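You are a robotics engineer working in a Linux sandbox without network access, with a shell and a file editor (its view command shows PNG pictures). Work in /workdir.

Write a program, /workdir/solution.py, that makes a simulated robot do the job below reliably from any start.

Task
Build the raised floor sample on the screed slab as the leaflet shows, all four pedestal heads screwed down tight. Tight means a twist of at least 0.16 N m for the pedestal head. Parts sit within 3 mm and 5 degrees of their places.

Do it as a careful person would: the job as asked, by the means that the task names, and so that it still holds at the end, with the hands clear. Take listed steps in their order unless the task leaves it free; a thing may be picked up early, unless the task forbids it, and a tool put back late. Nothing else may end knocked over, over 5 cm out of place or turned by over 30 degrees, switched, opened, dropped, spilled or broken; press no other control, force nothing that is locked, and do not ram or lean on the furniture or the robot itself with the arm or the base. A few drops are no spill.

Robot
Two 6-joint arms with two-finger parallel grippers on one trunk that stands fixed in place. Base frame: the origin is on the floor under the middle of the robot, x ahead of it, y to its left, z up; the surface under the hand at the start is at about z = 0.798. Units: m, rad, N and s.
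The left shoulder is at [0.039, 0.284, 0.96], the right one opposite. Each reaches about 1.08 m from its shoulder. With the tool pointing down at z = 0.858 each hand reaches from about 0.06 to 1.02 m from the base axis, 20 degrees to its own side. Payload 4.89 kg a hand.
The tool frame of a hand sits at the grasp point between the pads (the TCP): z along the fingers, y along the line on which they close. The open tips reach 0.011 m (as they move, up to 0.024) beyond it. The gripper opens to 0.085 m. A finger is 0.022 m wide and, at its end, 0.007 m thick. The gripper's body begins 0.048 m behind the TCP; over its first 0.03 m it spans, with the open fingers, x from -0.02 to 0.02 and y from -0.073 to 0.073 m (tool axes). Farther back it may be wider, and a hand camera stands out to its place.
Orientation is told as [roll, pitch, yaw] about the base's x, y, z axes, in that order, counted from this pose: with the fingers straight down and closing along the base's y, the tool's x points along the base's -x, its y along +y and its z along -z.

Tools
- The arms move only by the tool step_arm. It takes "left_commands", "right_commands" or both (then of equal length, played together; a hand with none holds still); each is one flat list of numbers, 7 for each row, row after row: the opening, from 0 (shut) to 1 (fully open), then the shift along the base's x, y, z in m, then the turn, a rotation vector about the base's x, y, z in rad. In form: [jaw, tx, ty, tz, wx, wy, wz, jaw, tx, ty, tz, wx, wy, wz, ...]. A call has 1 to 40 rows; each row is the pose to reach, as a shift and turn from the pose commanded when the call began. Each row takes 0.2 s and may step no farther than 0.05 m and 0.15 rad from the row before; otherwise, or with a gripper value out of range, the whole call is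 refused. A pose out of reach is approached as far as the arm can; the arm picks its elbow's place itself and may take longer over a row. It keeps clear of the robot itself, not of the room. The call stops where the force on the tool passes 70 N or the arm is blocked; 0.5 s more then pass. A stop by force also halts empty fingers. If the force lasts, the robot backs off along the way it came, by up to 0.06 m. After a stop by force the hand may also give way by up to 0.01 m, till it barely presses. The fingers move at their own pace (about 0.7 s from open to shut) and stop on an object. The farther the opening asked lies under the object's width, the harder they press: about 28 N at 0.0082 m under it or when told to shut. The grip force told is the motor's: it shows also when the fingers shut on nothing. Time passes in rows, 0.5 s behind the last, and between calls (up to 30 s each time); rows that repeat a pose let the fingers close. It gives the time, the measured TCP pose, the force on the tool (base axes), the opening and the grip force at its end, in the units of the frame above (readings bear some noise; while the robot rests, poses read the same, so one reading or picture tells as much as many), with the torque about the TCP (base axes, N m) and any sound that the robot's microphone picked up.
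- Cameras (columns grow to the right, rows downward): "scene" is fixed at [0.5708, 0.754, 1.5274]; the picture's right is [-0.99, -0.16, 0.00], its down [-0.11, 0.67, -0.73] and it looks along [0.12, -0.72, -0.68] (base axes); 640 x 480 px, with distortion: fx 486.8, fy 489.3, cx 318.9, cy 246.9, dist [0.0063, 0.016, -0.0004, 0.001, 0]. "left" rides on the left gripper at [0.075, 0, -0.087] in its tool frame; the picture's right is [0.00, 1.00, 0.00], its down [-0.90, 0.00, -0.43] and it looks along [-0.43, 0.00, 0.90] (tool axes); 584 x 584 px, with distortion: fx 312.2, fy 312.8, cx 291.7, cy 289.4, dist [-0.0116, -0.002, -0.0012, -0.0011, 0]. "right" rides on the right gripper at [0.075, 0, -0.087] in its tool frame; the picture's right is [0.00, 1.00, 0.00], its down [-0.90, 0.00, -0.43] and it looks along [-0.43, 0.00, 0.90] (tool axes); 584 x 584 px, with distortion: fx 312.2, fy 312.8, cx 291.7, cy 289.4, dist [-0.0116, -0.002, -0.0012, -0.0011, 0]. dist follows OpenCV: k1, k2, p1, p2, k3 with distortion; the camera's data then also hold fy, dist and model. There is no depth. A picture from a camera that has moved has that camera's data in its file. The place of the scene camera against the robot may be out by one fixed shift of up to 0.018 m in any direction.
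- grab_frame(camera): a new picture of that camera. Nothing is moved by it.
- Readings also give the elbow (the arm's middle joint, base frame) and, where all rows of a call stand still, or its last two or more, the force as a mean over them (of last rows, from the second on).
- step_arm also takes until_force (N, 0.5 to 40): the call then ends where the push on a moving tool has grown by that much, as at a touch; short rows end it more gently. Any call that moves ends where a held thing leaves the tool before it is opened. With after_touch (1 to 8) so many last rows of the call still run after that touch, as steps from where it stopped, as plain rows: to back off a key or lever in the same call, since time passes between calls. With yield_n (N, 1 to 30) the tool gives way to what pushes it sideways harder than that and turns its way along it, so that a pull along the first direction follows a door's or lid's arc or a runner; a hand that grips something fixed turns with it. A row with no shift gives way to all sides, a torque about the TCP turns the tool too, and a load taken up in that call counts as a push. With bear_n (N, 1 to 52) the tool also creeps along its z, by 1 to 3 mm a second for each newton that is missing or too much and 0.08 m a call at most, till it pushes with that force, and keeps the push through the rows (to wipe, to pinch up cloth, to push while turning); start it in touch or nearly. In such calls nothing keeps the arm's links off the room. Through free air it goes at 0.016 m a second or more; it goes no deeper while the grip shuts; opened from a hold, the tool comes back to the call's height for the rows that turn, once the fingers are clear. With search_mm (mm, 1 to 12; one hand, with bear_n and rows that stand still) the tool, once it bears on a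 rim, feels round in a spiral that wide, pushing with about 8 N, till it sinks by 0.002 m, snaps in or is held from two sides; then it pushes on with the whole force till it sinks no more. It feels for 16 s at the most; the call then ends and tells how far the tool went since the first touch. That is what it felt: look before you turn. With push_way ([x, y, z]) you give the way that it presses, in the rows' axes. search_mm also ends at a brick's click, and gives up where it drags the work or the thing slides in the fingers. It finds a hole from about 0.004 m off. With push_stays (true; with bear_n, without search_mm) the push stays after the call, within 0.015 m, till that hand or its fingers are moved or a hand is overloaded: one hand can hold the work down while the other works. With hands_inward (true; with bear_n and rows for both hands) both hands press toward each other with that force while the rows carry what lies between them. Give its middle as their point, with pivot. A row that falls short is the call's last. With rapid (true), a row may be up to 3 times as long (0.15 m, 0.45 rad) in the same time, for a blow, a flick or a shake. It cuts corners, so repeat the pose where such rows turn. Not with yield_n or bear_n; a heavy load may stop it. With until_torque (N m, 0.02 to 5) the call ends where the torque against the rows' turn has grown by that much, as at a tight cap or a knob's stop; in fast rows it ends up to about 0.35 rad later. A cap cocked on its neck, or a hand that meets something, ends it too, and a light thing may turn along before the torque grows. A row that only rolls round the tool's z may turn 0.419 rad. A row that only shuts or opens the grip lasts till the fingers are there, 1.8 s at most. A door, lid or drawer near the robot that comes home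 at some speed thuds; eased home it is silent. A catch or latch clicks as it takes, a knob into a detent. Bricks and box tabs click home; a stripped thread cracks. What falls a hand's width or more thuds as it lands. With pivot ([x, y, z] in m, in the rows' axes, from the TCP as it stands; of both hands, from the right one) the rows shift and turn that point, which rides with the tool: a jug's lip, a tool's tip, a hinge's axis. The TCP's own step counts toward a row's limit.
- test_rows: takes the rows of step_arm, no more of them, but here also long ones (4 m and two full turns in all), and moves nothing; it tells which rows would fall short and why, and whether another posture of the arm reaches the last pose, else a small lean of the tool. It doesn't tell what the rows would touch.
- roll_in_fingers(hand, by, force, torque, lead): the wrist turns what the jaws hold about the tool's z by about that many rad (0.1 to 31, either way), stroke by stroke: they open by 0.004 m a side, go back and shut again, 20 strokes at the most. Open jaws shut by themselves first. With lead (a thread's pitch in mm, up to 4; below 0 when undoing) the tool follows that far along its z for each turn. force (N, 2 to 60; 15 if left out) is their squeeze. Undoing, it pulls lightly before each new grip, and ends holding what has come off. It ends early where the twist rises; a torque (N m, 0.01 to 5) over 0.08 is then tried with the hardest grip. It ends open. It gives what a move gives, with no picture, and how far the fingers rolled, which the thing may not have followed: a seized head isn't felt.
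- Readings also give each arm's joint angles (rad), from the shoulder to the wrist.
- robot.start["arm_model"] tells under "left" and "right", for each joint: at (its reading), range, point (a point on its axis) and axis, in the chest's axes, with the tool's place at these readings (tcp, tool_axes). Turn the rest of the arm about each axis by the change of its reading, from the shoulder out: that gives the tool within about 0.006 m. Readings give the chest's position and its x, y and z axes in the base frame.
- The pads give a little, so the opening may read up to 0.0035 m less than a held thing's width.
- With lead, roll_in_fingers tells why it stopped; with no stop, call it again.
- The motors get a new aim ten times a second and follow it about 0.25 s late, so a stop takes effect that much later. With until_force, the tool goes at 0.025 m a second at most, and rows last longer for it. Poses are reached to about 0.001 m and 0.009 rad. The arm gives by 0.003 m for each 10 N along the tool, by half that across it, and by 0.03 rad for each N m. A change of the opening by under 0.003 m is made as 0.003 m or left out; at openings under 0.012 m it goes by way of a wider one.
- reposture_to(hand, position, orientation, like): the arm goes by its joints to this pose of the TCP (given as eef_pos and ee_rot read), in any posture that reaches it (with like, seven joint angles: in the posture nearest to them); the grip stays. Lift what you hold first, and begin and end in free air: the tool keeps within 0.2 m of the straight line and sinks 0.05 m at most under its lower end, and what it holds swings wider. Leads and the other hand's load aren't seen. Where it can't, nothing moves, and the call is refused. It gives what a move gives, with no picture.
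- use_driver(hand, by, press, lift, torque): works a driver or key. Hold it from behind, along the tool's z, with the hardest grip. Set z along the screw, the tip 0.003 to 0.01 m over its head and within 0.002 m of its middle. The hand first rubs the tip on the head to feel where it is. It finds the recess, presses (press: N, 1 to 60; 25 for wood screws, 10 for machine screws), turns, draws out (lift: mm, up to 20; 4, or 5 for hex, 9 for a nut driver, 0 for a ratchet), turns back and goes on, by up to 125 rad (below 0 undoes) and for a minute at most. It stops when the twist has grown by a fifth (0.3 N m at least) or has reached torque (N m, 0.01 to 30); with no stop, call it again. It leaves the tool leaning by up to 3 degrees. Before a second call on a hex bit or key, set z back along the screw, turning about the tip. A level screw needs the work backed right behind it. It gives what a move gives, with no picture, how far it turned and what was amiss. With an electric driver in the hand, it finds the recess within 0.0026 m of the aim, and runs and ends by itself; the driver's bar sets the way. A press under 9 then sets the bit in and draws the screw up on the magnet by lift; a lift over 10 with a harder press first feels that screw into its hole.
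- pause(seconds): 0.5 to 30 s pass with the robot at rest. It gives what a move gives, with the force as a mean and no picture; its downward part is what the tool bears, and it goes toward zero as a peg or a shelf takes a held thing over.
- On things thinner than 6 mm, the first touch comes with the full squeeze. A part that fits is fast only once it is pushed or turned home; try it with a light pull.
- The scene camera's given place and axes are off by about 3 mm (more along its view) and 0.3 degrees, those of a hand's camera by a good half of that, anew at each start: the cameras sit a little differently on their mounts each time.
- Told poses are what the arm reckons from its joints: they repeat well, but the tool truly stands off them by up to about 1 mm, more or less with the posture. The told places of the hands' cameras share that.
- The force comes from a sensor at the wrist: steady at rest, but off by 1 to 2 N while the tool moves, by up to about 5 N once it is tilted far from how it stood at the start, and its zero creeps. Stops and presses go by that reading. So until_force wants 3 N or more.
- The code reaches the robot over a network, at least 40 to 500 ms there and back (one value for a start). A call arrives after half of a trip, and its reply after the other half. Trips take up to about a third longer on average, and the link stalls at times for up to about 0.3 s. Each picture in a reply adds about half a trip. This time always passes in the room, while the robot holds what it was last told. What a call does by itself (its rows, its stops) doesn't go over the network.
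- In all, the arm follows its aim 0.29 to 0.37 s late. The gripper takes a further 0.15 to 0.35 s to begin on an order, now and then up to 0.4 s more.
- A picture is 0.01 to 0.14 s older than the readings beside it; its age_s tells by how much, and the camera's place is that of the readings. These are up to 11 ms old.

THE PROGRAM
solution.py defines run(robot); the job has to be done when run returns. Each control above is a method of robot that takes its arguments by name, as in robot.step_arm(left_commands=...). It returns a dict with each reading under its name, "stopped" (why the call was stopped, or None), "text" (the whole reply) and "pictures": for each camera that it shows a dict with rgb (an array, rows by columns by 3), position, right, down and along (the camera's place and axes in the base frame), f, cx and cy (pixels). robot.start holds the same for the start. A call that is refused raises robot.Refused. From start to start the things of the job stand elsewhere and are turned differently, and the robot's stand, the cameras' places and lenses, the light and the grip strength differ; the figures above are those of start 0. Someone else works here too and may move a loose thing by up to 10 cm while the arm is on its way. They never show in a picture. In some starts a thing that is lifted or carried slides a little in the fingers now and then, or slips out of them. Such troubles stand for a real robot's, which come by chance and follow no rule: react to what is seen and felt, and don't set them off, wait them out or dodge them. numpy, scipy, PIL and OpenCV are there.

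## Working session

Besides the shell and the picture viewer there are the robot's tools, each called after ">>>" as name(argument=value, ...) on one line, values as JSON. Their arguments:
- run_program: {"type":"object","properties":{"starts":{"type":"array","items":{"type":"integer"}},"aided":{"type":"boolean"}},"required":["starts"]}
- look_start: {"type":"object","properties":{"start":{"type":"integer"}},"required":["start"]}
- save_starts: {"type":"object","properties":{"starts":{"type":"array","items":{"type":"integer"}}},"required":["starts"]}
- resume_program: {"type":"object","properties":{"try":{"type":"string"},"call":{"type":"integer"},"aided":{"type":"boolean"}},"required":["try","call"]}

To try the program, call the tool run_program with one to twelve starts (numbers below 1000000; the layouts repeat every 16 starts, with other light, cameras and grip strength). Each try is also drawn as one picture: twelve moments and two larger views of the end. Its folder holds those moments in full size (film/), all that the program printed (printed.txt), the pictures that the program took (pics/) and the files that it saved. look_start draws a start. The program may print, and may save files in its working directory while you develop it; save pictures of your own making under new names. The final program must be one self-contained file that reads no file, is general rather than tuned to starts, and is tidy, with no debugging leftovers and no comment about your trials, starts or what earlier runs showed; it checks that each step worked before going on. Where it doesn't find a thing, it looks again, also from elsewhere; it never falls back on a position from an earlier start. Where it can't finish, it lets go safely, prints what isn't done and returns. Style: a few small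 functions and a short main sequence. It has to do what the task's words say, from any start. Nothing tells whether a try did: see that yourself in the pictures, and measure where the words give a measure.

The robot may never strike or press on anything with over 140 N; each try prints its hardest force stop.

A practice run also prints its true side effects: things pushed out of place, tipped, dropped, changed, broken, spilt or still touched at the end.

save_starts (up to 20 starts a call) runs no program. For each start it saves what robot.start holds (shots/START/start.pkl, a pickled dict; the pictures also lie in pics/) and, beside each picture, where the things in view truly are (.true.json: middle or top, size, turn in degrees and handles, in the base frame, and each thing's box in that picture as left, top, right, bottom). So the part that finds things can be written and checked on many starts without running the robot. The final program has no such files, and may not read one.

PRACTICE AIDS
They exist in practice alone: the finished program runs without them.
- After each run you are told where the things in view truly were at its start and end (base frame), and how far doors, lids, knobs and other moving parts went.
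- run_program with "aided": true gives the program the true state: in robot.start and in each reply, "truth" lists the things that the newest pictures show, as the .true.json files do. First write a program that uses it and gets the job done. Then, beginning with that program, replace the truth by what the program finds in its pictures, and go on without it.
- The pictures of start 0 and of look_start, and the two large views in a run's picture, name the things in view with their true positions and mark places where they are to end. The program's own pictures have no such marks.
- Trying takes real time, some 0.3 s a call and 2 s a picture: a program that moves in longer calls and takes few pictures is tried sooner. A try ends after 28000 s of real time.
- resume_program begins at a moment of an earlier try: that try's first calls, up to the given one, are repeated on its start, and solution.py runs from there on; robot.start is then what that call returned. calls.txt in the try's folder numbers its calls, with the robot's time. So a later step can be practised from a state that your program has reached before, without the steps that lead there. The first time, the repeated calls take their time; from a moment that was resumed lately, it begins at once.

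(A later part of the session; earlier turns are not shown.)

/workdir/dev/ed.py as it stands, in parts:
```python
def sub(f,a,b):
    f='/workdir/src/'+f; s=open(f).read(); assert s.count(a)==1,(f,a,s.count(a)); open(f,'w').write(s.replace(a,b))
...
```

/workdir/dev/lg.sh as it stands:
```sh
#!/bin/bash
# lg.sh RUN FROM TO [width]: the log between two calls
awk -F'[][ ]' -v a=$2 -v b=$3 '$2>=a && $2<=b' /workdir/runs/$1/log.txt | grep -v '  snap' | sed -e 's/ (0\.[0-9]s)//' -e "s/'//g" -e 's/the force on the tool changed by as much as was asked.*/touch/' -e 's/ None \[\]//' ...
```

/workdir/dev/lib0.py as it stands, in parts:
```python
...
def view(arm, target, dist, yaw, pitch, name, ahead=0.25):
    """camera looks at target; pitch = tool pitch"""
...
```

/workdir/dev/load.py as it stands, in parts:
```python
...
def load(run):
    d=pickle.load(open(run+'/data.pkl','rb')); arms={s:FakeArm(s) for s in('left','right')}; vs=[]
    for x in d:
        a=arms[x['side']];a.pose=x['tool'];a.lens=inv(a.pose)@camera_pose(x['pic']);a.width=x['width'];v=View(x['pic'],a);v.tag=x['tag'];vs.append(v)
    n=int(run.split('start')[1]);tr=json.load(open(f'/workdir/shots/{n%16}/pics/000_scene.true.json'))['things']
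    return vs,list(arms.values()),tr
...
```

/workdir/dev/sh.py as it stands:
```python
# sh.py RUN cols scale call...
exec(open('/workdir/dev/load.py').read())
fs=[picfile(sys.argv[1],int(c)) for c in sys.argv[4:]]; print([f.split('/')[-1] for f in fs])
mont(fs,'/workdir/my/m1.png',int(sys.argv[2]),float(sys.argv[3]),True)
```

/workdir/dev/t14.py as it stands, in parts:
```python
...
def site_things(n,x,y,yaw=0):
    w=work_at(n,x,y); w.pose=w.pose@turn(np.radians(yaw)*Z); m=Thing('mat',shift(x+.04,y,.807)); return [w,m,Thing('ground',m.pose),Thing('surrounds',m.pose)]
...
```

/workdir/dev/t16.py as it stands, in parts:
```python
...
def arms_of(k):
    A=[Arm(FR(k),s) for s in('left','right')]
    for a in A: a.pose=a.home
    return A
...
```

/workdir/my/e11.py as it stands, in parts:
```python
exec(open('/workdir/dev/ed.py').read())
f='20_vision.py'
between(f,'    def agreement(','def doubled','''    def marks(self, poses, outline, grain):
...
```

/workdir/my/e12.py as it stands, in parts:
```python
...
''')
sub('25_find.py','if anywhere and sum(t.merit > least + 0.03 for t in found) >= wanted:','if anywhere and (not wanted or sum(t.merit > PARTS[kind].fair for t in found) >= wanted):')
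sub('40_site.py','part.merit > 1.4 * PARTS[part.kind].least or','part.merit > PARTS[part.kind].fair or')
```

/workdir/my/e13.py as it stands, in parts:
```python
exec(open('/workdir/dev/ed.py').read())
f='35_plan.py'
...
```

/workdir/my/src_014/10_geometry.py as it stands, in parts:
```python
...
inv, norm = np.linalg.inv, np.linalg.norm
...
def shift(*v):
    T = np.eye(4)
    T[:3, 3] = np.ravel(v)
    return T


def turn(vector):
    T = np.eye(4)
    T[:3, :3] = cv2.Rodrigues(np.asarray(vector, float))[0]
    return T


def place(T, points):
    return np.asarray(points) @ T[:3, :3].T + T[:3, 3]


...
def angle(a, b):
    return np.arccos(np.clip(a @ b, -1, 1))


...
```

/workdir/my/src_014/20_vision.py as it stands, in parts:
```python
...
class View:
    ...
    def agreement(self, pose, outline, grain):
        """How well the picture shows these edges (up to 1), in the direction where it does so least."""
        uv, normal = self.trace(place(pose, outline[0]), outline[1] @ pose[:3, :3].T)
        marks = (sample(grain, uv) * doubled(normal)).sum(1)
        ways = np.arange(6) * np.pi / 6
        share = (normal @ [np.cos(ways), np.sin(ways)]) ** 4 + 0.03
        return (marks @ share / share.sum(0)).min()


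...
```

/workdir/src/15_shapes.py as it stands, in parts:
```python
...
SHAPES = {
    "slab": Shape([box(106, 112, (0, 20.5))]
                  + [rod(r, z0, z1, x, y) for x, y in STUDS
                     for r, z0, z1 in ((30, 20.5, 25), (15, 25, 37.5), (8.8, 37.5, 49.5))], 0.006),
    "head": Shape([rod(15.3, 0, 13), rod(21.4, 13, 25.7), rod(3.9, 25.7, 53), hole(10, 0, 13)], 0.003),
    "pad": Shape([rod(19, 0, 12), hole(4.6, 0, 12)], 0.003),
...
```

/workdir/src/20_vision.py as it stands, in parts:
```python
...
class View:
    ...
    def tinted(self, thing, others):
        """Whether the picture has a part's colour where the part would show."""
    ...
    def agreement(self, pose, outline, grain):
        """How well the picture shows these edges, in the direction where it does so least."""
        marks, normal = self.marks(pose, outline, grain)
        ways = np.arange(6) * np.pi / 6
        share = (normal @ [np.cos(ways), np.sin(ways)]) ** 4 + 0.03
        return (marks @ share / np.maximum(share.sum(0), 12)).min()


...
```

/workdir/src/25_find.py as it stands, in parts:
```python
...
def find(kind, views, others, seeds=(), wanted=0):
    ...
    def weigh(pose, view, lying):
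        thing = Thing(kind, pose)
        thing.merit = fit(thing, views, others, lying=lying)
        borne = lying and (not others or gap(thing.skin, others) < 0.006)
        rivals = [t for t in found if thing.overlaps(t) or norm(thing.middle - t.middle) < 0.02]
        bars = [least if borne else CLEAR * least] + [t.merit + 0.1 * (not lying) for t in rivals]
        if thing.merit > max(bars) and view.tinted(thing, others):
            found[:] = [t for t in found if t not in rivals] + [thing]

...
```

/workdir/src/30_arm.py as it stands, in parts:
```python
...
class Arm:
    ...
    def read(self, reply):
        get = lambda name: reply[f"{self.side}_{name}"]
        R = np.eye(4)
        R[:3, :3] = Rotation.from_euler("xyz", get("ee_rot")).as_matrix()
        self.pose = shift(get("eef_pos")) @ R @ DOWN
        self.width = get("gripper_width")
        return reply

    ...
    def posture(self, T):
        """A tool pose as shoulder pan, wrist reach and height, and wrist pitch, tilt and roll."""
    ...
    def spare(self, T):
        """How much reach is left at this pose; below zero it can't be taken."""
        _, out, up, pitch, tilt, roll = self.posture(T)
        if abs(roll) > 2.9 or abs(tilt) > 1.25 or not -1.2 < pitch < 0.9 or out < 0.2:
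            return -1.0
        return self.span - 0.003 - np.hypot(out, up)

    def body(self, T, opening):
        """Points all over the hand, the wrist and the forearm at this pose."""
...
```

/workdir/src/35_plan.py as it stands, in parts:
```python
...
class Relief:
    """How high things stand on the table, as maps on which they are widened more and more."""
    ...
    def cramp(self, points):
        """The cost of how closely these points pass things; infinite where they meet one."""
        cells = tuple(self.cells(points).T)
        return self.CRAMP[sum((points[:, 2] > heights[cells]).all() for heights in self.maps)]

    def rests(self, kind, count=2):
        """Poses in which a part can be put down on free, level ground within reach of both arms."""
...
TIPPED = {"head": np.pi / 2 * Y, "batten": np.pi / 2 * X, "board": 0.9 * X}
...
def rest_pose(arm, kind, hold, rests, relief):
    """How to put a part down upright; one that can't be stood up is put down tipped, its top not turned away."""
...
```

>>> run_program(starts=[77,78,79,80,81,82], aided=true)

```text
start 77: the program ran to its end; ended at 3275 s after 1150 calls; force stops 0; side effects: none; picture: runs/016_start77/film.png
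truly, at the start (base frame, m): rubber pad middle [0.65, -0.328, 0.812], turned -20.0 degrees; rubber pad middle [0.831, -0.309, 0.813], turned -23.0 degrees; rubber pad middle [0.637, -0.117, 0.809], turned 135.0 degrees; rubber pad middle [0.778, -0.228, 0.813], turned -116.0 degrees; pegged batten middle [0.802, -0.106, 0.826], turned -90.0 degrees; pegged batten middle [0.802, -0.162, 0.826], turned -90.0 degrees; drilled floorboard middle [0.662, 0.327, 0.814], turned -72.0 degrees; drilled floorboard middle [0.756, 0.302, 0.814], turned -90.0 degrees; drilled floorboard middle [0.825, 0.302, 0.814], turned -90.0 degrees; drilled floorboard middle [0.894, 0.302, 0.814], turned -90.0 degrees; drilled floorboard middle [0.963, 0.302, 0.814], turned -91.0 degrees; pedestal head middle [0.663, -0.218, 0.829], turned -27.0 degrees; pedestal head middle [0.981, -0.131, 0.829], turned 15.0 degrees; pedestal head middle [0.948, -0.35, 0.82], turned -175.0 degrees; pedestal head middle [0.932, -0.263, 0.829], turned 100.0 degrees; screed slab middle [0.802, 0.05, 0.832], turned -90.0 degrees
truly, at the end (base frame, m): rubber pad middle [0.739, -0.027, 0.877], turned 1.0 degrees; rubber pad middle [0.864, -0.026, 0.877], turned -30.0 degrees; pegged batten middle [0.802, -0.026, 0.903], turned -90.0 degrees; pegged batten middle [0.801, 0.124, 0.903], turned -90.0 degrees; drilled floorboard middle [0.886, 0.05, 0.915], turned 90.0 degrees; drilled floorboard middle [0.802, 0.049, 0.915], turned -90.0 degrees; drilled floorboard middle [0.718, 0.049, 0.915], turned -90.0 degrees; drilled floorboard middle [0.843, 0.049, 0.915], turned -90.0 degrees; drilled floorboard middle [0.76, 0.048, 0.915], turned -90.0 degrees; pedestal head middle [0.864, -0.026, 0.872],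 turned -134.0 degrees; pedestal head middle [0.738, -0.027, 0.872], turned -137.0 degrees; pedestal head middle [0.737, 0.123, 0.872], turned 138.0 degrees; screed slab middle [0.801, 0.049, 0.832], turned -90.0 degrees
Snag: ARRANGED head at [757.8, 39.5, 867.8]
Snag: ARRANGED head at [739.4, 21.5, 878.1]
Snag: there is no room to put the pad down
Snag: the pad has slipped out
Snag: there is no room to put the pad down
Snag: ARRANGED pad at [726.7, 38.2, 860.6]
Snag: there is no room to put the pad down
Snag: ARRANGED pad at [808.2, 132.5, 895.5]
Snag: there is no room to put the pad down
Snag: there is no room to put the pad down
Snag: ARRANGED batten at [648.6, 11.1, 868.7]
Snag: ARRANGED batten at [915.8, 189.2, 896.3]
Snag: ARRANGED board at [794.7, 95.0, 954.9]
Snag: ARRANGED board at [681.8, 167.1, 959.3]
Snag: ARRANGED board at [616.4, 12.2, 846.3]
The floor sample is built.

start 78: the program ran to its end; ended at 595 s after 161 calls; force stops 0; side effects: rf head2 is still touched; picture: runs/016_start78/film.png
truly, at the start (base frame, m): rubber pad middle [0.542, -0.186, 0.81], turned -33.0 degrees; rubber pad middle [0.737, -0.374, 0.813], turned 94.0 degrees; rubber pad middle [0.849, -0.386, 0.811], turned -19.0 degrees; rubber pad middle [0.864, -0.157, 0.813], turned -107.0 degrees; pegged batten middle [0.702, -0.156, 0.826], turned -90.0 degrees; pegged batten middle [0.702, -0.212, 0.826], turned -90.0 degrees; drilled floorboard middle [0.548, 0.26, 0.814], turned -73.0 degrees; drilled floorboard middle [0.656, 0.252, 0.814], turned -90.0 degrees; drilled floorboard middle [0.725, 0.252, 0.814], turned -90.0 degrees; drilled floorboard middle [0.794, 0.252, 0.814], turned -90.0 degrees; drilled floorboard middle [0.863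, 0.252, 0.814], turned -91.0 degrees; pedestal head middle [0.486, -0.044, 0.823], turned 173.0 degrees; pedestal head middle [0.744, -0.295, 0.829], turned 47.0 degrees; pedestal head middle [0.599, -0.354, 0.829], turned -144.0 degrees; pedestal head middle [0.855, -0.093, 0.829], turned 87.0 degrees; screed slab middle [0.702, 0.0, 0.832], turned -90.0 degrees
truly, at the end (base frame, m): rubber pad middle [0.542, -0.186, 0.81], turned -33.0 degrees; rubber pad middle [0.737, -0.374, 0.813], turned 94.0 degrees; rubber pad middle [0.849, -0.386, 0.811], turned -19.0 degrees; rubber pad middle [0.864, -0.157, 0.813], turned -107.0 degrees; pegged batten middle [0.702, -0.156, 0.826], turned -90.0 degrees; pegged batten middle [0.702, -0.212, 0.826], turned -90.0 degrees; drilled floorboard middle [0.548, 0.26, 0.814], turned -73.0 degrees; drilled floorboard middle [0.656, 0.252, 0.814], turned -90.0 degrees; drilled floorboard middle [0.725, 0.252, 0.814], turned -90.0 degrees; drilled floorboard middle [0.794, 0.252, 0.814], turned -90.0 degrees; drilled floorboard middle [0.863, 0.252, 0.814], turned -91.0 degrees; pedestal head middle [0.765, -0.075, 0.872], turned -111.0 degrees; pedestal head middle [0.567, 0.205, 1.053], turned 102.0 degrees; pedestal head middle [0.765, 0.075, 0.872], turned -126.0 degrees; pedestal head middle [0.853, -0.093, 0.829], turned 168.0 degrees; screed slab middle [0.702, 0.0, 0.832], turned -90.0 degrees
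Snag: ARRANGED head at [647.8, 91.9, 896.6]
Snag: there is no room to put the head down
Snag: there is no room to put the head down
Snag: there is no room to put the head down
Snag: there is no room to put the head down
Snag: there is no room to put the head down
Snag: there is no room to put the head down
Snag: there is no room to put the head down
Snag: there is no room to put the head down
Snag: there is no room to put the head down
Stopped, since the head won't go on. Not fitted: {'head': 2, 'pad': 4, 'batten': 2, 'board': 5}
Snag: there is no room to put the head down

start 79: the program ran to its end; ended at 3249 s after 1312 calls; force stops 0; side effects: none; picture: runs/016_start79/film.png
truly, at the start (base frame, m): rubber pad middle [0.801, -0.288, 0.813], turned -11.0 degrees; rubber pad middle [0.871, -0.269, 0.813], turned -119.0 degrees; rubber pad middle [0.738, -0.318, 0.813], turned -121.0 degrees; rubber pad middle [0.879, -0.06, 0.813], turned 76.0 degrees; pegged batten middle [0.652, -0.105, 0.826], turned 94.0 degrees; pegged batten middle [0.702, -0.162, 0.826], turned -90.0 degrees; drilled floorboard middle [0.587, 0.302, 0.814], turned -90.0 degrees; drilled floorboard middle [0.656, 0.302, 0.814], turned -90.0 degrees; drilled floorboard middle [0.725, 0.302, 0.814], turned -90.0 degrees; drilled floorboard middle [0.794, 0.302, 0.814], turned -90.0 degrees; drilled floorboard middle [0.863, 0.302, 0.814], turned -91.0 degrees; pedestal head middle [0.881, -0.366, 0.815], turned -93.0 degrees; pedestal head middle [0.677, -0.226, 0.834], turned -90.0 degrees; pedestal head middle [0.752, -0.226, 0.834], turned -90.0 degrees; pedestal head middle [0.863, -0.152, 0.829], turned -142.0 degrees; screed slab middle [0.702, 0.05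, 0.832], turned -90.0 degrees
truly, at the end (base frame, m): rubber pad middle [0.639, -0.025, 0.877], turned 118.0 degrees; pegged batten middle [0.703, -0.025, 0.903], turned 90.0 degrees; pegged batten middle [0.703, 0.125, 0.903], turned -90.0 degrees; drilled floorboard middle [0.745, 0.05, 0.915], turned -90.0 degrees; drilled floorboard middle [0.703, 0.05, 0.915], turned -90.0 degrees; drilled floorboard middle [0.661, 0.05, 0.915], turned -90.0 degrees; drilled floorboard middle [0.619, 0.05, 0.915], turned -90.0 degrees; drilled floorboard middle [0.786, 0.05, 0.915], turned 90.0 degrees; pedestal head middle [0.639, -0.025, 0.872], turned 76.0 degrees; pedestal head middle [0.765, -0.025, 0.872], turned -91.0 degrees; pedestal head middle [0.765, 0.125, 0.872], turned -116.0 degrees; pedestal head middle [0.639, 0.125, 0.872], turned 25.0 degrees; screed slab middle [0.702, 0.05, 0.832], turned -90.0 degrees; cream work board middle [0.742, 0.05, 0.802], turned -90.0 degrees
Snag: ARRANGED head at [609.1, 77.3, 867.5]
Snag: ARRANGED head at [632.9, 36.3, 868.6]
Snag: ARRANGED pad at [667.5, -38.8, 905.2]
Snag: there is no room to put the pad down
Snag: no pad can be brought to its seat
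Snag: there is no room to put the pad down
Snag: the fingers missed the pad
Snag: there is no room to put the pad down
Snag: ARRANGED pad at [752.5, 91.1, 917.1]
Snag: ARRANGED batten at [551.8, 104.7, 918.4]
Snag: ARRANGED batten at [770.0, 114.5, 959.1]
Snag: ARRANGED board at [662.8, 115.6, 953.3]
Snag: the board has slipped out
Snag: ARRANGED board at [641.9, -133.3, 944.7]
Snag: ARRANGED board at [590.7, 60.8, 958.4]
The floor sample is built.

start 80: the program ran to its end; ended at 1791 s after 706 calls; force stops 0; side effects: none; picture: runs/016_start80/film.png
truly, at the start (base frame, m): rubber pad middle [0.812, -0.313, 0.813], turned 10.0 degrees; rubber pad middle [0.741, -0.29, 0.813], turned -57.0 degrees; rubber pad middle [0.966, -0.219, 0.813], turned -73.0 degrees; rubber pad middle [0.924, -0.118, 0.813], turned 140.0 degrees; pegged batten middle [0.698, -0.109, 0.826], turned 86.0 degrees; pegged batten middle [0.752, -0.162, 0.826], turned -90.0 degrees; drilled floorboard middle [0.588, 0.306, 0.812], turned 102.0 degrees; drilled floorboard middle [0.749, 0.296, 0.814], turned -109.0 degrees; drilled floorboard middle [0.931, 0.069, 0.814], turned -85.0 degrees; drilled floorboard middle [0.844, 0.302, 0.814], turned -90.0 degrees; drilled floorboard middle [0.913, 0.302, 0.814], turned -91.0 degrees; pedestal head middle [0.618, -0.259, 0.829], turned 41.0 degrees; pedestal head middle [0.752, -0.222, 0.829], turned 168.0 degrees; pedestal head middle [0.824, -0.235, 0.829], turned 28.0 degrees; pedestal head middle [0.901, -0.307, 0.829], turned -20.0 degrees; screed slab middle [0.752, 0.05, 0.832], turned -90.0 degrees
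truly, at the end (base frame, m): rubber pad middle [0.813, -0.026, 0.877], turned 15.0 degrees; rubber pad middle [0.689, 0.125, 0.877], turned -40.0 degrees; rubber pad middle [0.687, -0.024, 0.877], turned 155.0 degrees; pegged batten middle [0.75, -0.025, 0.903], turned 89.0 degrees; pegged batten middle [0.753, 0.125, 0.903], turned -91.0 degrees; drilled floorboard middle [0.752, 0.049, 0.915], turned 89.0 degrees; drilled floorboard middle [0.835, 0.048, 0.915], turned -91.0 degrees; drilled floorboard middle [0.709, 0.051, 0.915], turned -91.0 degrees; drilled floorboard middle [0.793, 0.049, 0.915], turned -91.0 degrees; drilled floorboard middle [0.78, 0.179, 0.826], turned 177.0 degrees; pedestal head middle [0.813, -0.026, 0.872], turned -39.0 degrees; pedestal head middle [0.687, -0.024, 0.872], turned 161.0 degrees; pedestal head middle [0.689, 0.126, 0.872], turned -55.0 degrees; screed slab middle [0.751, 0.05, 0.832], turned -91.0 degrees; cream work board middle [0.792, 0.05, 0.802], turned -90.0 degrees
Snag: ARRANGED head at [671.2, -42.0, 889.6]
Snag: ARRANGED head at [745.3, 31.6, 867.3]
Snag: ARRANGED pad at [705.3, 68.3, 860.6]
Snag: ARRANGED pad at [668.6, -5.5, 931.5]
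Snag: the pad has slipped out
Snag: ARRANGED batten at [562.6, -33.8, 863.7]
Snag: ARRANGED batten at [707.7, -88.8, 889.9]
Snag: ARRANGED board at [862.1, 164.9, 961.3]
Snag: ARRANGED board at [782.9, -36.1, 963.9]
Stopped, since no board can be found that the fingers can get at. Not fitted: {'board': 1}

start 81: the program ran to its end; ended at 2183 s after 828 calls; force stops 0; side effects: none; picture: runs/016_start81/film.png
truly, at the start (base frame, m): rubber pad middle [0.59, -0.258, 0.809], turned 111.0 degrees; rubber pad middle [0.765, -0.337, 0.811], turned 147.0 degrees; rubber pad middle [0.591, -0.163, 0.81], turned 32.0 degrees; rubber pad middle [0.843, -0.285, 0.813], turned -45.0 degrees; pegged batten middle [0.752, -0.106, 0.826], turned -90.0 degrees; pegged batten middle [0.752, -0.162, 0.826], turned -90.0 degrees; drilled floorboard middle [0.637, 0.302, 0.814], turned -90.0 degrees; drilled floorboard middle [0.706, 0.302, 0.814], turned -90.0 degrees; drilled floorboard middle [0.775, 0.302, 0.814], turned -90.0 degrees; drilled floorboard middle [0.844, 0.302, 0.814], turned -90.0 degrees; drilled floorboard middle [0.936, 0.369, 0.814], turned 101.0 degrees; pedestal head middle [0.704, -0.235, 0.829], turned 25.0 degrees; pedestal head middle [0.94, -0.194, 0.829], turned 129.0 degrees; pedestal head middle [0.962, -0.269, 0.829], turned -40.0 degrees; pedestal head middle [0.958, 0.051, 0.829], turned -102.0 degrees; screed slab middle [0.752, 0.05, 0.832], turned -90.0 degrees
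truly, at the end (base frame, m): rubber pad middle [0.814, 0.126, 0.877], turned 166.0 degrees; rubber pad middle [0.689, 0.125, 0.877], turned 116.0 degrees; rubber pad middle [0.688, -0.026, 0.877], turned 45.0 degrees; rubber pad middle [0.815, -0.024, 0.877], turned -47.0 degrees; pegged batten middle [0.752, -0.025, 0.903], turned -89.0 degrees; pegged batten middle [0.752, 0.125, 0.903], turned -90.0 degrees; drilled floorboard middle [0.794, 0.05, 0.915], turned -90.0 degrees; drilled floorboard middle [0.836, 0.051, 0.915], turned -90.0 degrees; drilled floorboard middle [0.668, 0.049, 0.915], turned -90.0 degrees; drilled floorboard middle [0.754, 0.049, 0.923], turned -91.0 degrees; drilled floorboard middle [0.712, 0.049, 0.923], turned -92.0 degrees; pedestal head middle [0.689, -0.025, 0.872], turned -71.0 degrees; pedestal head middle [0.815, -0.024, 0.872], turned 122.0 degrees; pedestal head middle [0.688, 0.125, 0.872], turned -23.0 degrees; pedestal head middle [0.814, 0.126, 0.872], turned -118.0 degrees; screed slab middle [0.751, 0.05, 0.832], turned -90.0 degrees
Snag: ARRANGED head at [743.5, 52.8, 867.1]
Snag: ARRANGED head at [804.1, 103.0, 931.5]
Snag: ARRANGED pad at [735.6, 19.5, 864.9]
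Snag: ARRANGED pad at [692.9, 47.8, 860.4]
Snag: ARRANGED batten at [641.9, 49.4, 919.2]
Snag: ARRANGED batten at [659.2, 65.2, 894.8]
Snag: ARRANGED board at [812.2, 22.6, 954.3]
Snag: ARRANGED board at [825.8, 191.6, 961.1]
Snag: ARRANGED board at [861.9, 219.3, 853.5]
The floor sample is built.

start 82: the program ran to its end; ended at 3002 s after 1380 calls; force stops 0; side effects: none; picture: runs/016_start82/film.png
truly, at the start (base frame, m): rubber pad middle [0.633, -0.433, 0.812], turned -46.0 degrees; rubber pad middle [0.708, -0.415, 0.813], turned -73.0 degrees; rubber pad middle [0.942, -0.442, 0.809], turned -128.0 degrees; rubber pad middle [0.917, -0.199, 0.813], turned -93.0 degrees; pegged batten middle [0.752, -0.206, 0.826], turned -90.0 degrees; pegged batten middle [0.68, -0.257, 0.826], turned -94.0 degrees; drilled floorboard middle [0.623, 0.216, 0.814], turned 89.0 degrees; drilled floorboard middle [0.706, 0.202, 0.814], turned -90.0 degrees; drilled floorboard middle [0.775, 0.202, 0.814], turned -90.0 degrees; drilled floorboard middle [0.844, 0.202, 0.814], turned -90.0 degrees; drilled floorboard middle [0.913, 0.202, 0.814], turned -91.0 degrees; pedestal head middle [0.777, -0.401, 0.829], turned 93.0 degrees; pedestal head middle [0.619, -0.317, 0.829], turned -62.0 degrees; pedestal head middle [0.947, -0.367, 0.829], turned -53.0 degrees; pedestal head middle [0.863, -0.357, 0.829], turned -97.0 degrees
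truly, at the end (base frame, m): rubber pad middle [0.688, -0.125, 0.877], turned -54.0 degrees; rubber pad middle [0.689, 0.025, 0.877], turned 179.0 degrees; rubber pad middle [0.814, -0.126, 0.877], turned -124.0 degrees; pegged batten middle [0.752, 0.025, 0.903], turned -90.0 degrees; pegged batten middle [0.752, -0.125, 0.903], turned 90.0 degrees; drilled floorboard middle [0.836, -0.05, 0.915], turned 90.0 degrees; drilled floorboard middle [0.794, -0.049, 0.915], turned -90.0 degrees; drilled floorboard middle [0.709, -0.05, 0.915], turned -90.0 degrees; drilled floorboard middle [0.751, -0.05, 0.915], turned -90.0 degrees; drilled floorboard middle [0.668, -0.05, 0.915], turned -90.0 degrees; pedestal head middle [0.688, 0.025, 0.872], turned -25.0 degrees; pedestal head middle [0.814, -0.125, 0.872], turned -65.0 degrees; pedestal head middle [0.688, -0.125, 0.872], turned -125.0 degrees
Snag: ARRANGED head at [662.6, -104.3, 883.8]
Snag: ARRANGED head at [757.2, 31.5, 867.9]
Snag: ARRANGED pad at [693.3, -7.4, 901.1]
Snag: no pad can be brought to its seat
Snag: there is no room to put the pad down
Snag: there is no room to put the pad down
Snag: ARRANGED pad at [754.4, -119.3, 884.2]
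Snag: no pad can be brought to its seat
Snag: ARRANGED batten at [608.0, -13.4, 917.4]
Snag: ARRANGED batten at [725.2, 93.8, 956.0]
Snag: ARRANGED board at [576.4, 145.6, 843.4]
Snag: ARRANGED board at [561.5, -121.1, 842.3]
Snag: ARRANGED board at [647.9, -243.1, 842.6]
The floor sample is built.
```

```bash
cd /workdir; grep -n "======== board" runs/016_start81/log.txt | cut -c1-60; bash dev/lg.sh 016_start81 715 830 150 | grep -E "inspect|misfit|find_seated|set_on|push|SNAG|install|bear|grasp|choose" | tail -62
```

```text
753:[617 t1734] install ======== board {'head': 0, 'pad': 0,
775:[631 t1760] install ======== board {'head': 0, 'pad': 0,
886:[714 t1941] install ======== board {'head': 0, 'pad': 0,
925:[742 t1994] install ======== board {'head': 0, 'pad': 0,
1014:[826 t2175] install ======== board {'head': 0, 'pad': 0
[716 t1944] choose board left cost 0.5 at [519.7, 79.5, 805.4] tilt 0 lean 0 slant 0.00 open 0.055 hold [0.0, 0.0, 30.3]  err [-0.3, -0.5, 0.4] tilt 0
[719 t1953] grasp w 0.0387 off [-0.3, 0.4, 0.2]
[725 t1965] left {bear_n: 6, push_way: [0, 0, -1]} [709.1, 48.4, 945.7] F [-1.1, 1.3, 4.8] w 0.0387
[726 t1965] misfit board [0.4, 7.6]
[728 t1968] set_on done
[729 t1968] find_seated 0.90 err [-1.1, -0.5, -0.7] tilt 0/0
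[729 t1968] inspect height 0.6
[733 t1977] left {bear_n: 15, push_way: [0, 0, -1]} [710.3, -26.8, 946.5] F [-2.7, 2.3, 14.1] w 0.014
[738 t1988] left {bear_n: 15, push_way: [0, 0, -1]} [709.4, 123.1, 946.5] F [-2.2, 1.4, 14.6] w 0.014
[739 t1989] push_home done
[740 t1989] find_seated 0.72 err [-0.2, -0.2, 3.9] tilt 3/0
[742 t1994] find_seated 0.67 err [-0.8, -0.5, -1.5] tilt 0/0
[742 t1994] inspect height -0.1
[742 t1994] install ======== board {head: 0, pad: 0, batten: 0, board: 1} empty next seat board 0.03 (3.5s)
[742 t1994] choose board left cost 19.0 at [969.8, 122.8, 902.3] tilt 48 lean 42 slant -0.67 open 0.061 hold [23.7, 32.7, 7.5] 
[744 t1999] choose board left cost 17.9 at [994.2, 93.7, 875.4] tilt 49 lean 43 slant -0.66 open 0.061 hold [21.0, 33.0, 7.5]  err [159.2, 43.7, -39.6
[746 t2003] choose board left cost 18.6 at [930.4, 111.2, 962.7] tilt 44 lean 75 slant -0.72 open 0.061 hold [21.0, 33.0, 7.5]  err [95.4, 61.2, 47.7]
[752 t2022] choose board left cost 1.5 at [737.0, 241.9, 825.6] tilt 6 lean 6 slant 0.04 open 0.055 hold [0.0, 0.0, 30.3] 
[754 t2030] choose board left cost 0.9 at [738.4, 241.8, 825.2] tilt 6 lean 6 slant -0.02 open 0.055 hold [0.0, 0.0, 30.3]  err [-0.6, -0.2, -1.8] til
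[757 t2039] grasp w 0.0387 off [-0.4, -0.1, 0.6]
[763 t2051] SNAG in fetch ARRANGED board at [861.9, 219.3, 853.5]
[764 t2051] find_seated NOTHING
[766 t2055] find_seated NOTHING
[768 t2059] find_seated NOTHING
[768 t2059] inspect height None (1.2s)
[770 t2063] choose board left cost 1.6 at [861.3, 217.2, 814.4] tilt 0 lean 0 slant 0.00 open 0.055 hold [0.0, 0.0, 30.3] 
[772 t2067] choose board left cost 0.6 at [861.3, 217.1, 814.4] tilt 0 lean 0 slant -0.00 open 0.055 hold [0.0, 0.0, 30.3]  err [-0.7, -0.9, 0.4] tilt
[775 t2075] grasp w 0.0387 off [-0.3, -0.5, 0.2]
[779 t2081] set_on NOT AS HELD
[810 t2135] choose board right cost 1.4 at [521.1, -159.8, 805.3] tilt 0 lean 0 slant 0.01 open 0.055 hold [0.0, 0.0, 30.3] 
[812 t2140] choose board right cost 0.5 at [520.3, -159.6, 805.5] tilt 0 lean 0 slant 0.00 open 0.055 hold [0.0, 0.0, 30.3]  err [-0.7, 0.4, 0.5] tilt
[815 t2149] grasp w 0.0387 off [0.3, 0.2, 0.8]
[821 t2161] right {bear_n: 6, push_way: [0, 0, -1]} [666.9, 49.4, 952.2] F [-1.8, -1.3, 5.0] w 0.0387
[822 t2171] right {bear_n: 6, push_way: [0, 0, -1], search_mm: 4} [666.0, 49.1, 947.5] F [1.8, 0.5, -0.7] w 0.0387 stopped in row 6 (right hand): it s
[823 t2171] misfit board [1.7, 9.3]
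[825 t2175] set_on done (1.5s)
[826 t2175] find_seated 0.92 err [-1.4, -0.2, -0.6] tilt 0/180
[826 t2175] inspect height -0.8
[826 t2175] install ======== board {head: 0, pad: 0, batten: 0, board: 0}  (22.2s)
```

```bash
cd /workdir; python - <<'EOF'
import pickle
f=open('/workdir/runs/016_start81/truths.pkl','rb');last=None
try:
  while 1:
    n,t=pickle.load(f)
    s=sorted((x['centre'][0],x['centre'][2]) for x in t if 'floorboard' in x['name'] and x['centre'][2]>.9 and x['centre'][2]<.935)
    if n>700 and s!=last: print(n,s); last=s
except EOFError: pass
EOF
bash dev/lg.sh 016_start81 815 830 260 | tail -16; python dev/sh.py 016_start81 3 .9 820 823 826
```

```text
701 [(0.751, 0.921), (0.793, 0.915), (0.835, 0.915)]
710 [(0.751, 0.915), (0.794, 0.915), (0.835, 0.915)]
726 [(0.709, 0.922), (0.751, 0.914), (0.794, 0.915), (0.835, 0.915)]
729 [(0.709, 0.915), (0.751, 0.915), (0.794, 0.915), (0.835, 0.915)]
764 [(0.712, 0.923), (0.753, 0.923), (0.794, 0.915), (0.835, 0.915)]
823 [(0.666, 0.924), (0.712, 0.923), (0.752, 0.923), (0.793, 0.915), (0.834, 0.915)]
826 [(0.668, 0.915), (0.712, 0.923), (0.754, 0.923), (0.794, 0.915), (0.836, 0.915)]
[815 t2149] grasp w 0.0387 off [0.3, 0.2, 0.8]
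[817 t2150] find_held 0.49 in tool [0.5, 0.5, 24.5] axis [-0.01 -0.   -1.  ] w 0.0387 err [-1.5, 1.3, -1.1] tilt 1/180
[819 t2155] find_held 0.61 in tool [0.4, 0.8, 23.3] axis [-0.01 -0.   -1.  ] w 0.0387 err [-1.6, -0.1, 0.4] tilt 0/179
[819 t2155] measure_work True 0.43 [750.3, 50.2, 807.9] yaw 0.26 err [-0.7, 0.2, 0.9] tilt 0/0
[820 t2159] right {until_force: 5} [667.1, 48.9, 952.7] F [-0.1, 0.0, -0.6] w 0.0387 stopped in row 8 (right hand): touch
[821 t2161] right {bear_n: 6, push_way: [0, 0, -1]} [666.9, 49.4, 952.2] F [-1.8, -1.3, 5.0] w 0.0387
[822 t2171] right {bear_n: 6, push_way: [0, 0, -1], search_mm: 4} [666.0, 49.1, 947.5] F [1.8, 0.5, -0.7] w 0.0387 stopped in row 6 (right hand): it sank and bears again, or is held from two sides; the com [the right tool went since the first touch: [-0.0008, 
[823 t2171] find_held 0.63 in tool [0.5, 0.8, 23.6] axis [-0.01 -0.   -1.  ] w 0.0387 err [-1.0, 0.6, -0.4] tilt 1/179
[823 t2171] measure_work True 0.33 [750.3, 49.4, 807.5] yaw 0.30 err [-0.7, -0.6, 0.5] tilt 0/0
[823 t2171] misfit board [1.7, 9.3]
[825 t2175] set_on done (1.5s)
[826 t2175] measure_work True 0.52 [750.4, 49.4, 808.0] yaw 0.46 err [-0.6, -0.6, 1.0] tilt 0/0
[826 t2175] find_seated 0.92 err [-1.4, -0.2, -0.6] tilt 0/180
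[826 t2175] inspect height -0.8
[826 t2175] install ======== board {head: 0, pad: 0, batten: 0, board: 0}  (22.2s)
[828 t2182] END cpu 275Traceback (most recent call last):
  File "/workdir/dev/sh.py", line 3, in <module>
    fs=[picfile(sys.argv[1],int(c)) for c in sys.argv[4:]]; print([f.split('/')[-1] for f in fs])
        ~~~~~~~^^^^^^^^^^^^^^^^^^^^
  File "<string>", line 32, in picfile
ValueError: 820 is not in list
```

View /workdir/my/m1.png

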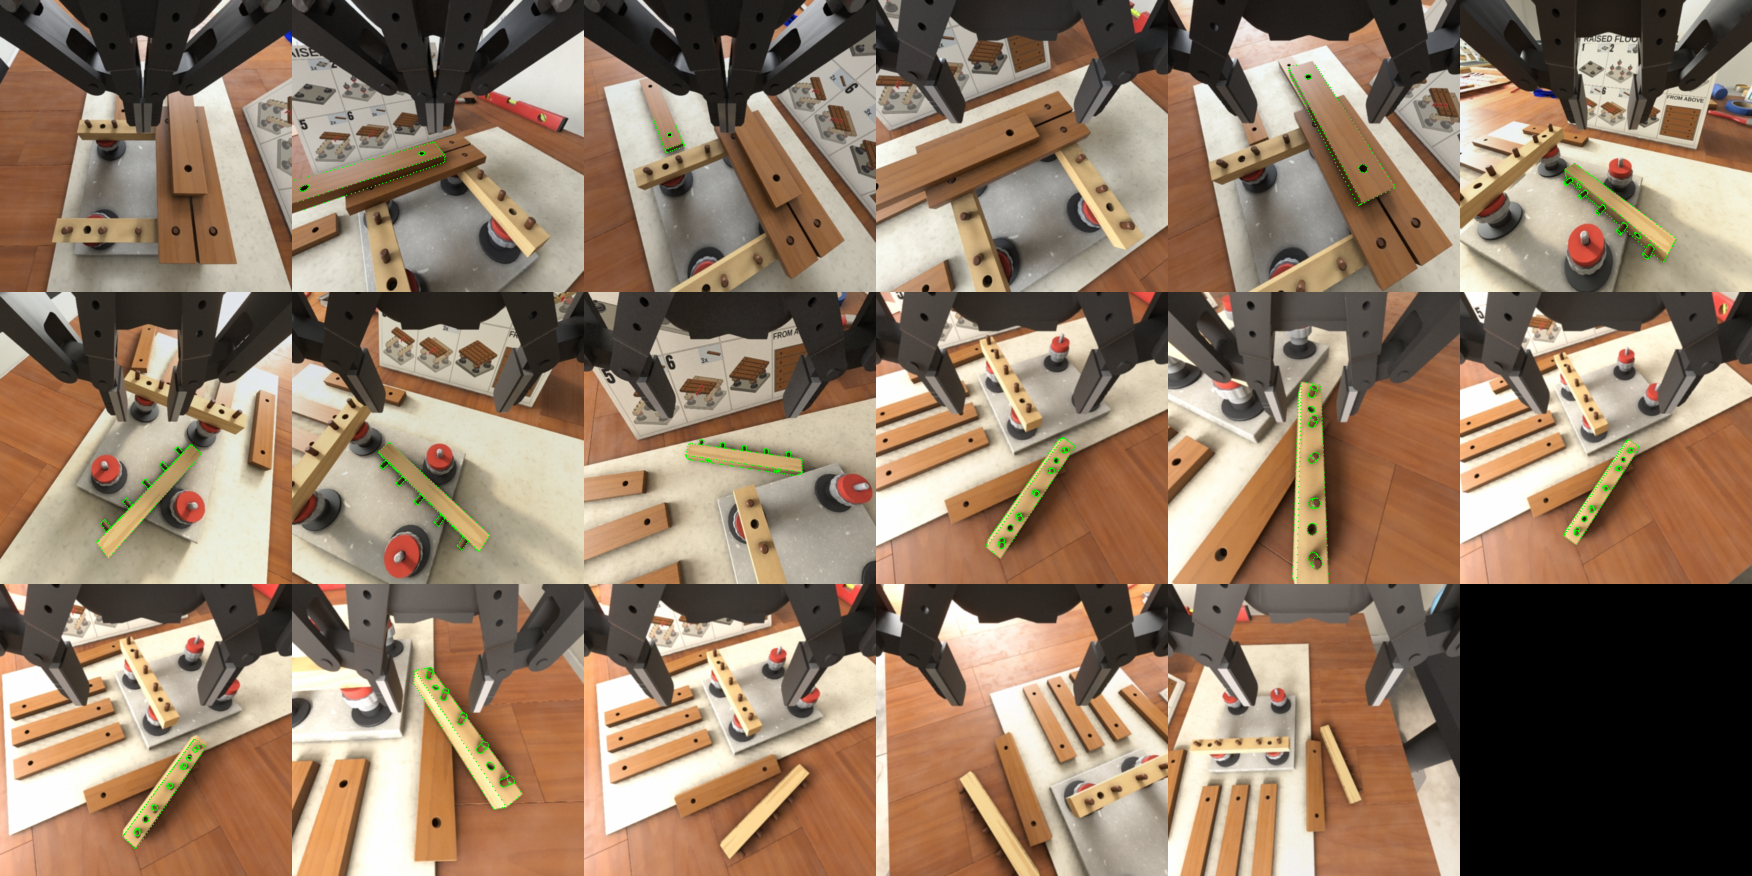

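```bash
cd /workdir; for s in 77 78 79 82; do echo "== $s"; grep -m1 -B16 "no room\|no pad can" runs/016_start$s/log.txt | grep -v "  snap\|step_arm" | cut -c1-175 | tail -9; done
```

```text
== 77
[345 t1296] measure_work True 0.72 [801.9, 48.3, 807.3] yaw -0.01 (0.1s)
[345 t1296] misfit pad [3.8, 2.7] (0.0s)
[348 t1301] find_held 0.85 in tool [0.1, -0.0, 19.2] axis [-0.13  0.01 -0.99] w 0.0367 err [0.7, -1.1, -0.3] tilt 3/3 (0.0s)
[348 t1301] measure_work True 0.72 [801.8, 48.3, 807.3] yaw -0.12 err [0.8, -0.7, 0.3] tilt 0/0 (0.1s)
[350 t1306] find_held 0.54 in tool [4.4, 0.0, 13.7] axis [-0.24  0.01 -0.97] w 0.0367 err [-4.6, -0.7, 4.9] tilt 7/0 (0.3s)
[350 t1306] measure_work True 0.74 [801.6, 48.2, 807.3] yaw 0.00 (0.1s)
[350 t1306] misfit pad [5.9, 4.6] (0.0s)
[351 t1309] set_on NOT AS HELD (2.2s)
[351 t1309] SNAG in set_aside there is no room to put the pad down
== 78
[150 t550] choose head left cost 0.9 at [718.5, 150.4, 848.2] tilt 2 lean 2 slant -0.00 open 0.060 hold [0.0, 0.0, 31.6]  (0.7s)
[152 t560] look {'head': 2, 'pad': 4, 'batten': 2, 'board': 5} lost 0 sharp ['head 0.45'] (3.7s)
[152 t560] choose head left cost 8.9 at [708.8, 139.4, 837.0] tilt 133 lean 24 slant 0.19 open 0.060 hold [-11.2, 0.0, 14.9]  err [-1.2, -6.6, 5.0] tilt 133/151 (1.0s)
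[154 t568] look {'head': 2, 'pad': 4, 'batten': 2, 'board': 5} lost 0 sharp ['head 0.47', 'board 0.89'] (2.2s)
[154 t568] choose head left cost 9.0 at [709.7, 141.1, 835.0] tilt 139 lean 16 slant 0.17 open 0.060 hold [-9.6, 0.0, 12.1]  err [-0.3, -4.9, 3.0] tilt 139/151 (0.9s)
[157 t580] grasp w 0.0455 off [-0.3, 0.3, 0.1] (0.0s)
[159 t581] find_held 0.41 in tool [-2.8, 0.2, 20.4] axis [-0.56  0.03  0.83] w 0.0455 err [1.1, -0.5, -0.1] tilt 156/151 (0.5s)
[159 t581] set_on NOT AS HELD (0.0s)
[159 t581] SNAG in set_aside there is no room to put the head down
== 79
[374 t1182] find_held 0.72 in tool [0.0, -0.4, 19.3] axis [-0.12 -0.   -0.99] w 0.0367 err [1.9, -0.4, -0.8] tilt 4/4 (0.3s)
[374 t1182] measure_work True 0.66 [703.2, 48.6, 807.7] yaw 0.11 err [1.2, -0.4, 0.7] tilt 0/0 (0.1s)
[376 t1185] find_held 0.87 in tool [0.0, -0.5, 19.3] axis [-0.11  0.   -0.99] w 0.0367 err [1.5, -0.2, -0.3] tilt 1/1 (0.0s)
[376 t1185] measure_work True 0.66 [703.4, 48.5, 807.8] yaw 0.11 err [1.4, -0.5, 0.8] tilt 0/0 (0.1s)
[378 t1189] find_held 0.52 in tool [5.2, -0.4, 13.0] axis [-0.2   0.   -0.98] w 0.0367 err [-4.7, -0.1, 5.4] tilt 5/0 (0.3s)
[378 t1189] measure_work True 0.67 [703.0, 48.7, 807.4] yaw 0.06 (0.0s)
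[378 t1189] misfit pad [6.1, 5.0] (0.0s)
[379 t1192] set_on NOT AS HELD (2.3s)
[379 t1192] SNAG in set_aside there is no room to put the pad down
== 82
[655 t1635] find_held 0.78 in tool [0.1, -0.2, 18.4] axis [-0.  0. -1.] w 0.0376 err [1.5, 0.4, -0.2] tilt 10/10 (0.4s)
[655 t1635] measure_work True 0.73 [752.8, -49.8, 807.1] yaw -0.31 err [1.8, 0.2, 0.1] tilt 0/0 (0.1s)
[657 t1638] find_held 0.85 in tool [0.2, -0.1, 18.3] axis [-0.  0. -1.] w 0.0376 err [1.0, -0.1, -0.1] tilt 0/0 (0.0s)
[657 t1638] measure_work True 0.72 [752.8, -49.8, 806.9] yaw -0.28 err [1.8, 0.2, -0.1] tilt 0/0 (0.1s)
[659 t1643] find_held 0.45 in tool [5.5, -0.2, 14.4] axis [ 0.18  0.01 -0.98] w 0.0376 err [-3.7, 1.0, 3.6] tilt 11/0 (0.3s)
[659 t1643] measure_work True 0.74 [752.9, -49.8, 807.4] yaw -0.31 err [1.9, 0.2, 0.4] tilt 0/0 (0.1s)
[659 t1643] misfit pad [inf, 3.3] (0.0s)
[660 t1644] set_on NOT AS HELD (2.5s)
[660 t1644] SNAG in set_aside there is no room to put the pad down
```

```bash
cd /workdir; cat > my/e14.py <<'EOF'
exec(open('/workdir/dev/ed.py').read())
sub('20_vision.py','(marks @ share / np.maximum(share.sum(0), 12)).min()','(marks @ share / share.sum(0)).min()')
f='25_find.py'
sub(f,'''        if thing.merit > max(bars) and view.tinted(thing, others):
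''','''        edge_on = kind == "board" and abs(thing.axis @ (view.eye - thing.middle)) < 0.04
        if thing.merit > max(bars) and view.tinted(thing, others) and not edge_on:
''')
EOF
python my/e14.py; sed -n 1,14p dev/t7.py; cat > my/t.py <<'EOF'
exec(open('/workdir/dev/t16.py').read())
th=site_things(2,.702,0,0); A=arms_of(78); rel=Relief(th); rests=rel.rests('head',4); print(len(rests))
ax=np.array([-.56,.03,.83]); ax/=norm(ax)
P=turn(np.arctan2(-.56,.83)*Y); P=shift(np.array([-.0028,.0002,.0204])-P[:3,:3]@SHAPES['head'].middle)@P; hold=inv(P)
r=rest_pose(A[0],'head',hold,rests,rel); print(r.cost)
tips=[turn(s*TIPPED['head']) for s in (-1,1)]
poses=np.vstack([rests[:24]@shift(-place(T,SHAPES['head'].skin)[:,2].min()*Z)@T for T in tips])
for p in poses[::3]:
    T=p@hold; a=A[0]; print(p[:3,2].round(1),round(np.degrees(angle(T[:3,2],-Z))),round(a.spare(T),2),a.posture(T)[3:].round(1),rel.cramp(a.body(shift(.003*Z)@T,.052)))
EOF
python my/t.py
```

```text
exec(open('dev/load.py').read())
# offline run of the planner on the found worlds
import os
cv2.setNumThreads(1)
def world(k):
    f=f'my/world{k}.pkl'
    if not os.path.exists(f):
        run=RUNS[k];vs,arms,tr=load(run);sv=[v for v in vs if v.tag=='survey'];c=[t for t in tr if 'slab' in t['name']][0]['centre']
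        slab=Thing('slab',shift(c[0],c[1],.807));calibrate(slab,vs,arms);M=slab.pose@shift(.04,0,0);things=[slab,Thing('surrounds',M),Thing('ground',M),Thing('mat',M)]
        for kind in PARTS: things+=find(kind,sv,things)
        pickle.dump([(t.kind,t.pose) for t in things],open(f,'wb'))
    return [Thing(*x) for x in pickle.load(open(f,'rb'))]
D=lambda T:np.degrees(angle(T[:3,2],-Z)).round()
for k in map(int,sys.argv[1:]):
96
inf
[-1.  0.  0.] 124 -1.0 [ 2.2 -0.4 -0.3] inf
[-0.7 -0.7  0. ] 124 -1.0 [ 2.5 -0.8 -0.8] inf
[-0. -1.  0.] 124 -1.0 [-2.8 -0.9 -2. ] inf
[ 0.7 -0.7  0. ] 124 -1.0 [-2.2 -0.3 -3. ] inf
[ 1. -0.  0.] 124 -1.0 [-2.4  0.7  2.6] inf
[0.7 0.7 0. ] 124 -1.0 [3.  1.  1.4] inf
[0. 1. 0.] 124 -1.0 [2.3 0.6 0.5] inf
[-0.7  0.7  0. ] 124 -1.0 [2.2 0.1 0.1] inf
[1. 0. 0.] 56 0.43 [-0.8  0.7  0.5] inf
[0.7 0.7 0. ] 56 0.31 [0.2 1.  1.8] inf
[0. 1. 0.] 56 0.16 [0.8 0.6 2.7] inf
[-0.7  0.7  0. ] 56 -1.0 [1.  0.1 3.1] inf
[-1.  0.  0.] 56 -1.0 [ 0.9 -0.4 -2.9] inf
[-0.7 -0.7  0. ] 56 0.3 [ 0.6 -0.8 -2.4] inf
[-0. -1.  0.] 56 0.47 [-0.3 -0.9 -1.2] inf
[ 0.7 -0.7  0. ] 56 0.5 [-1.  -0.3 -0.2] inf
```

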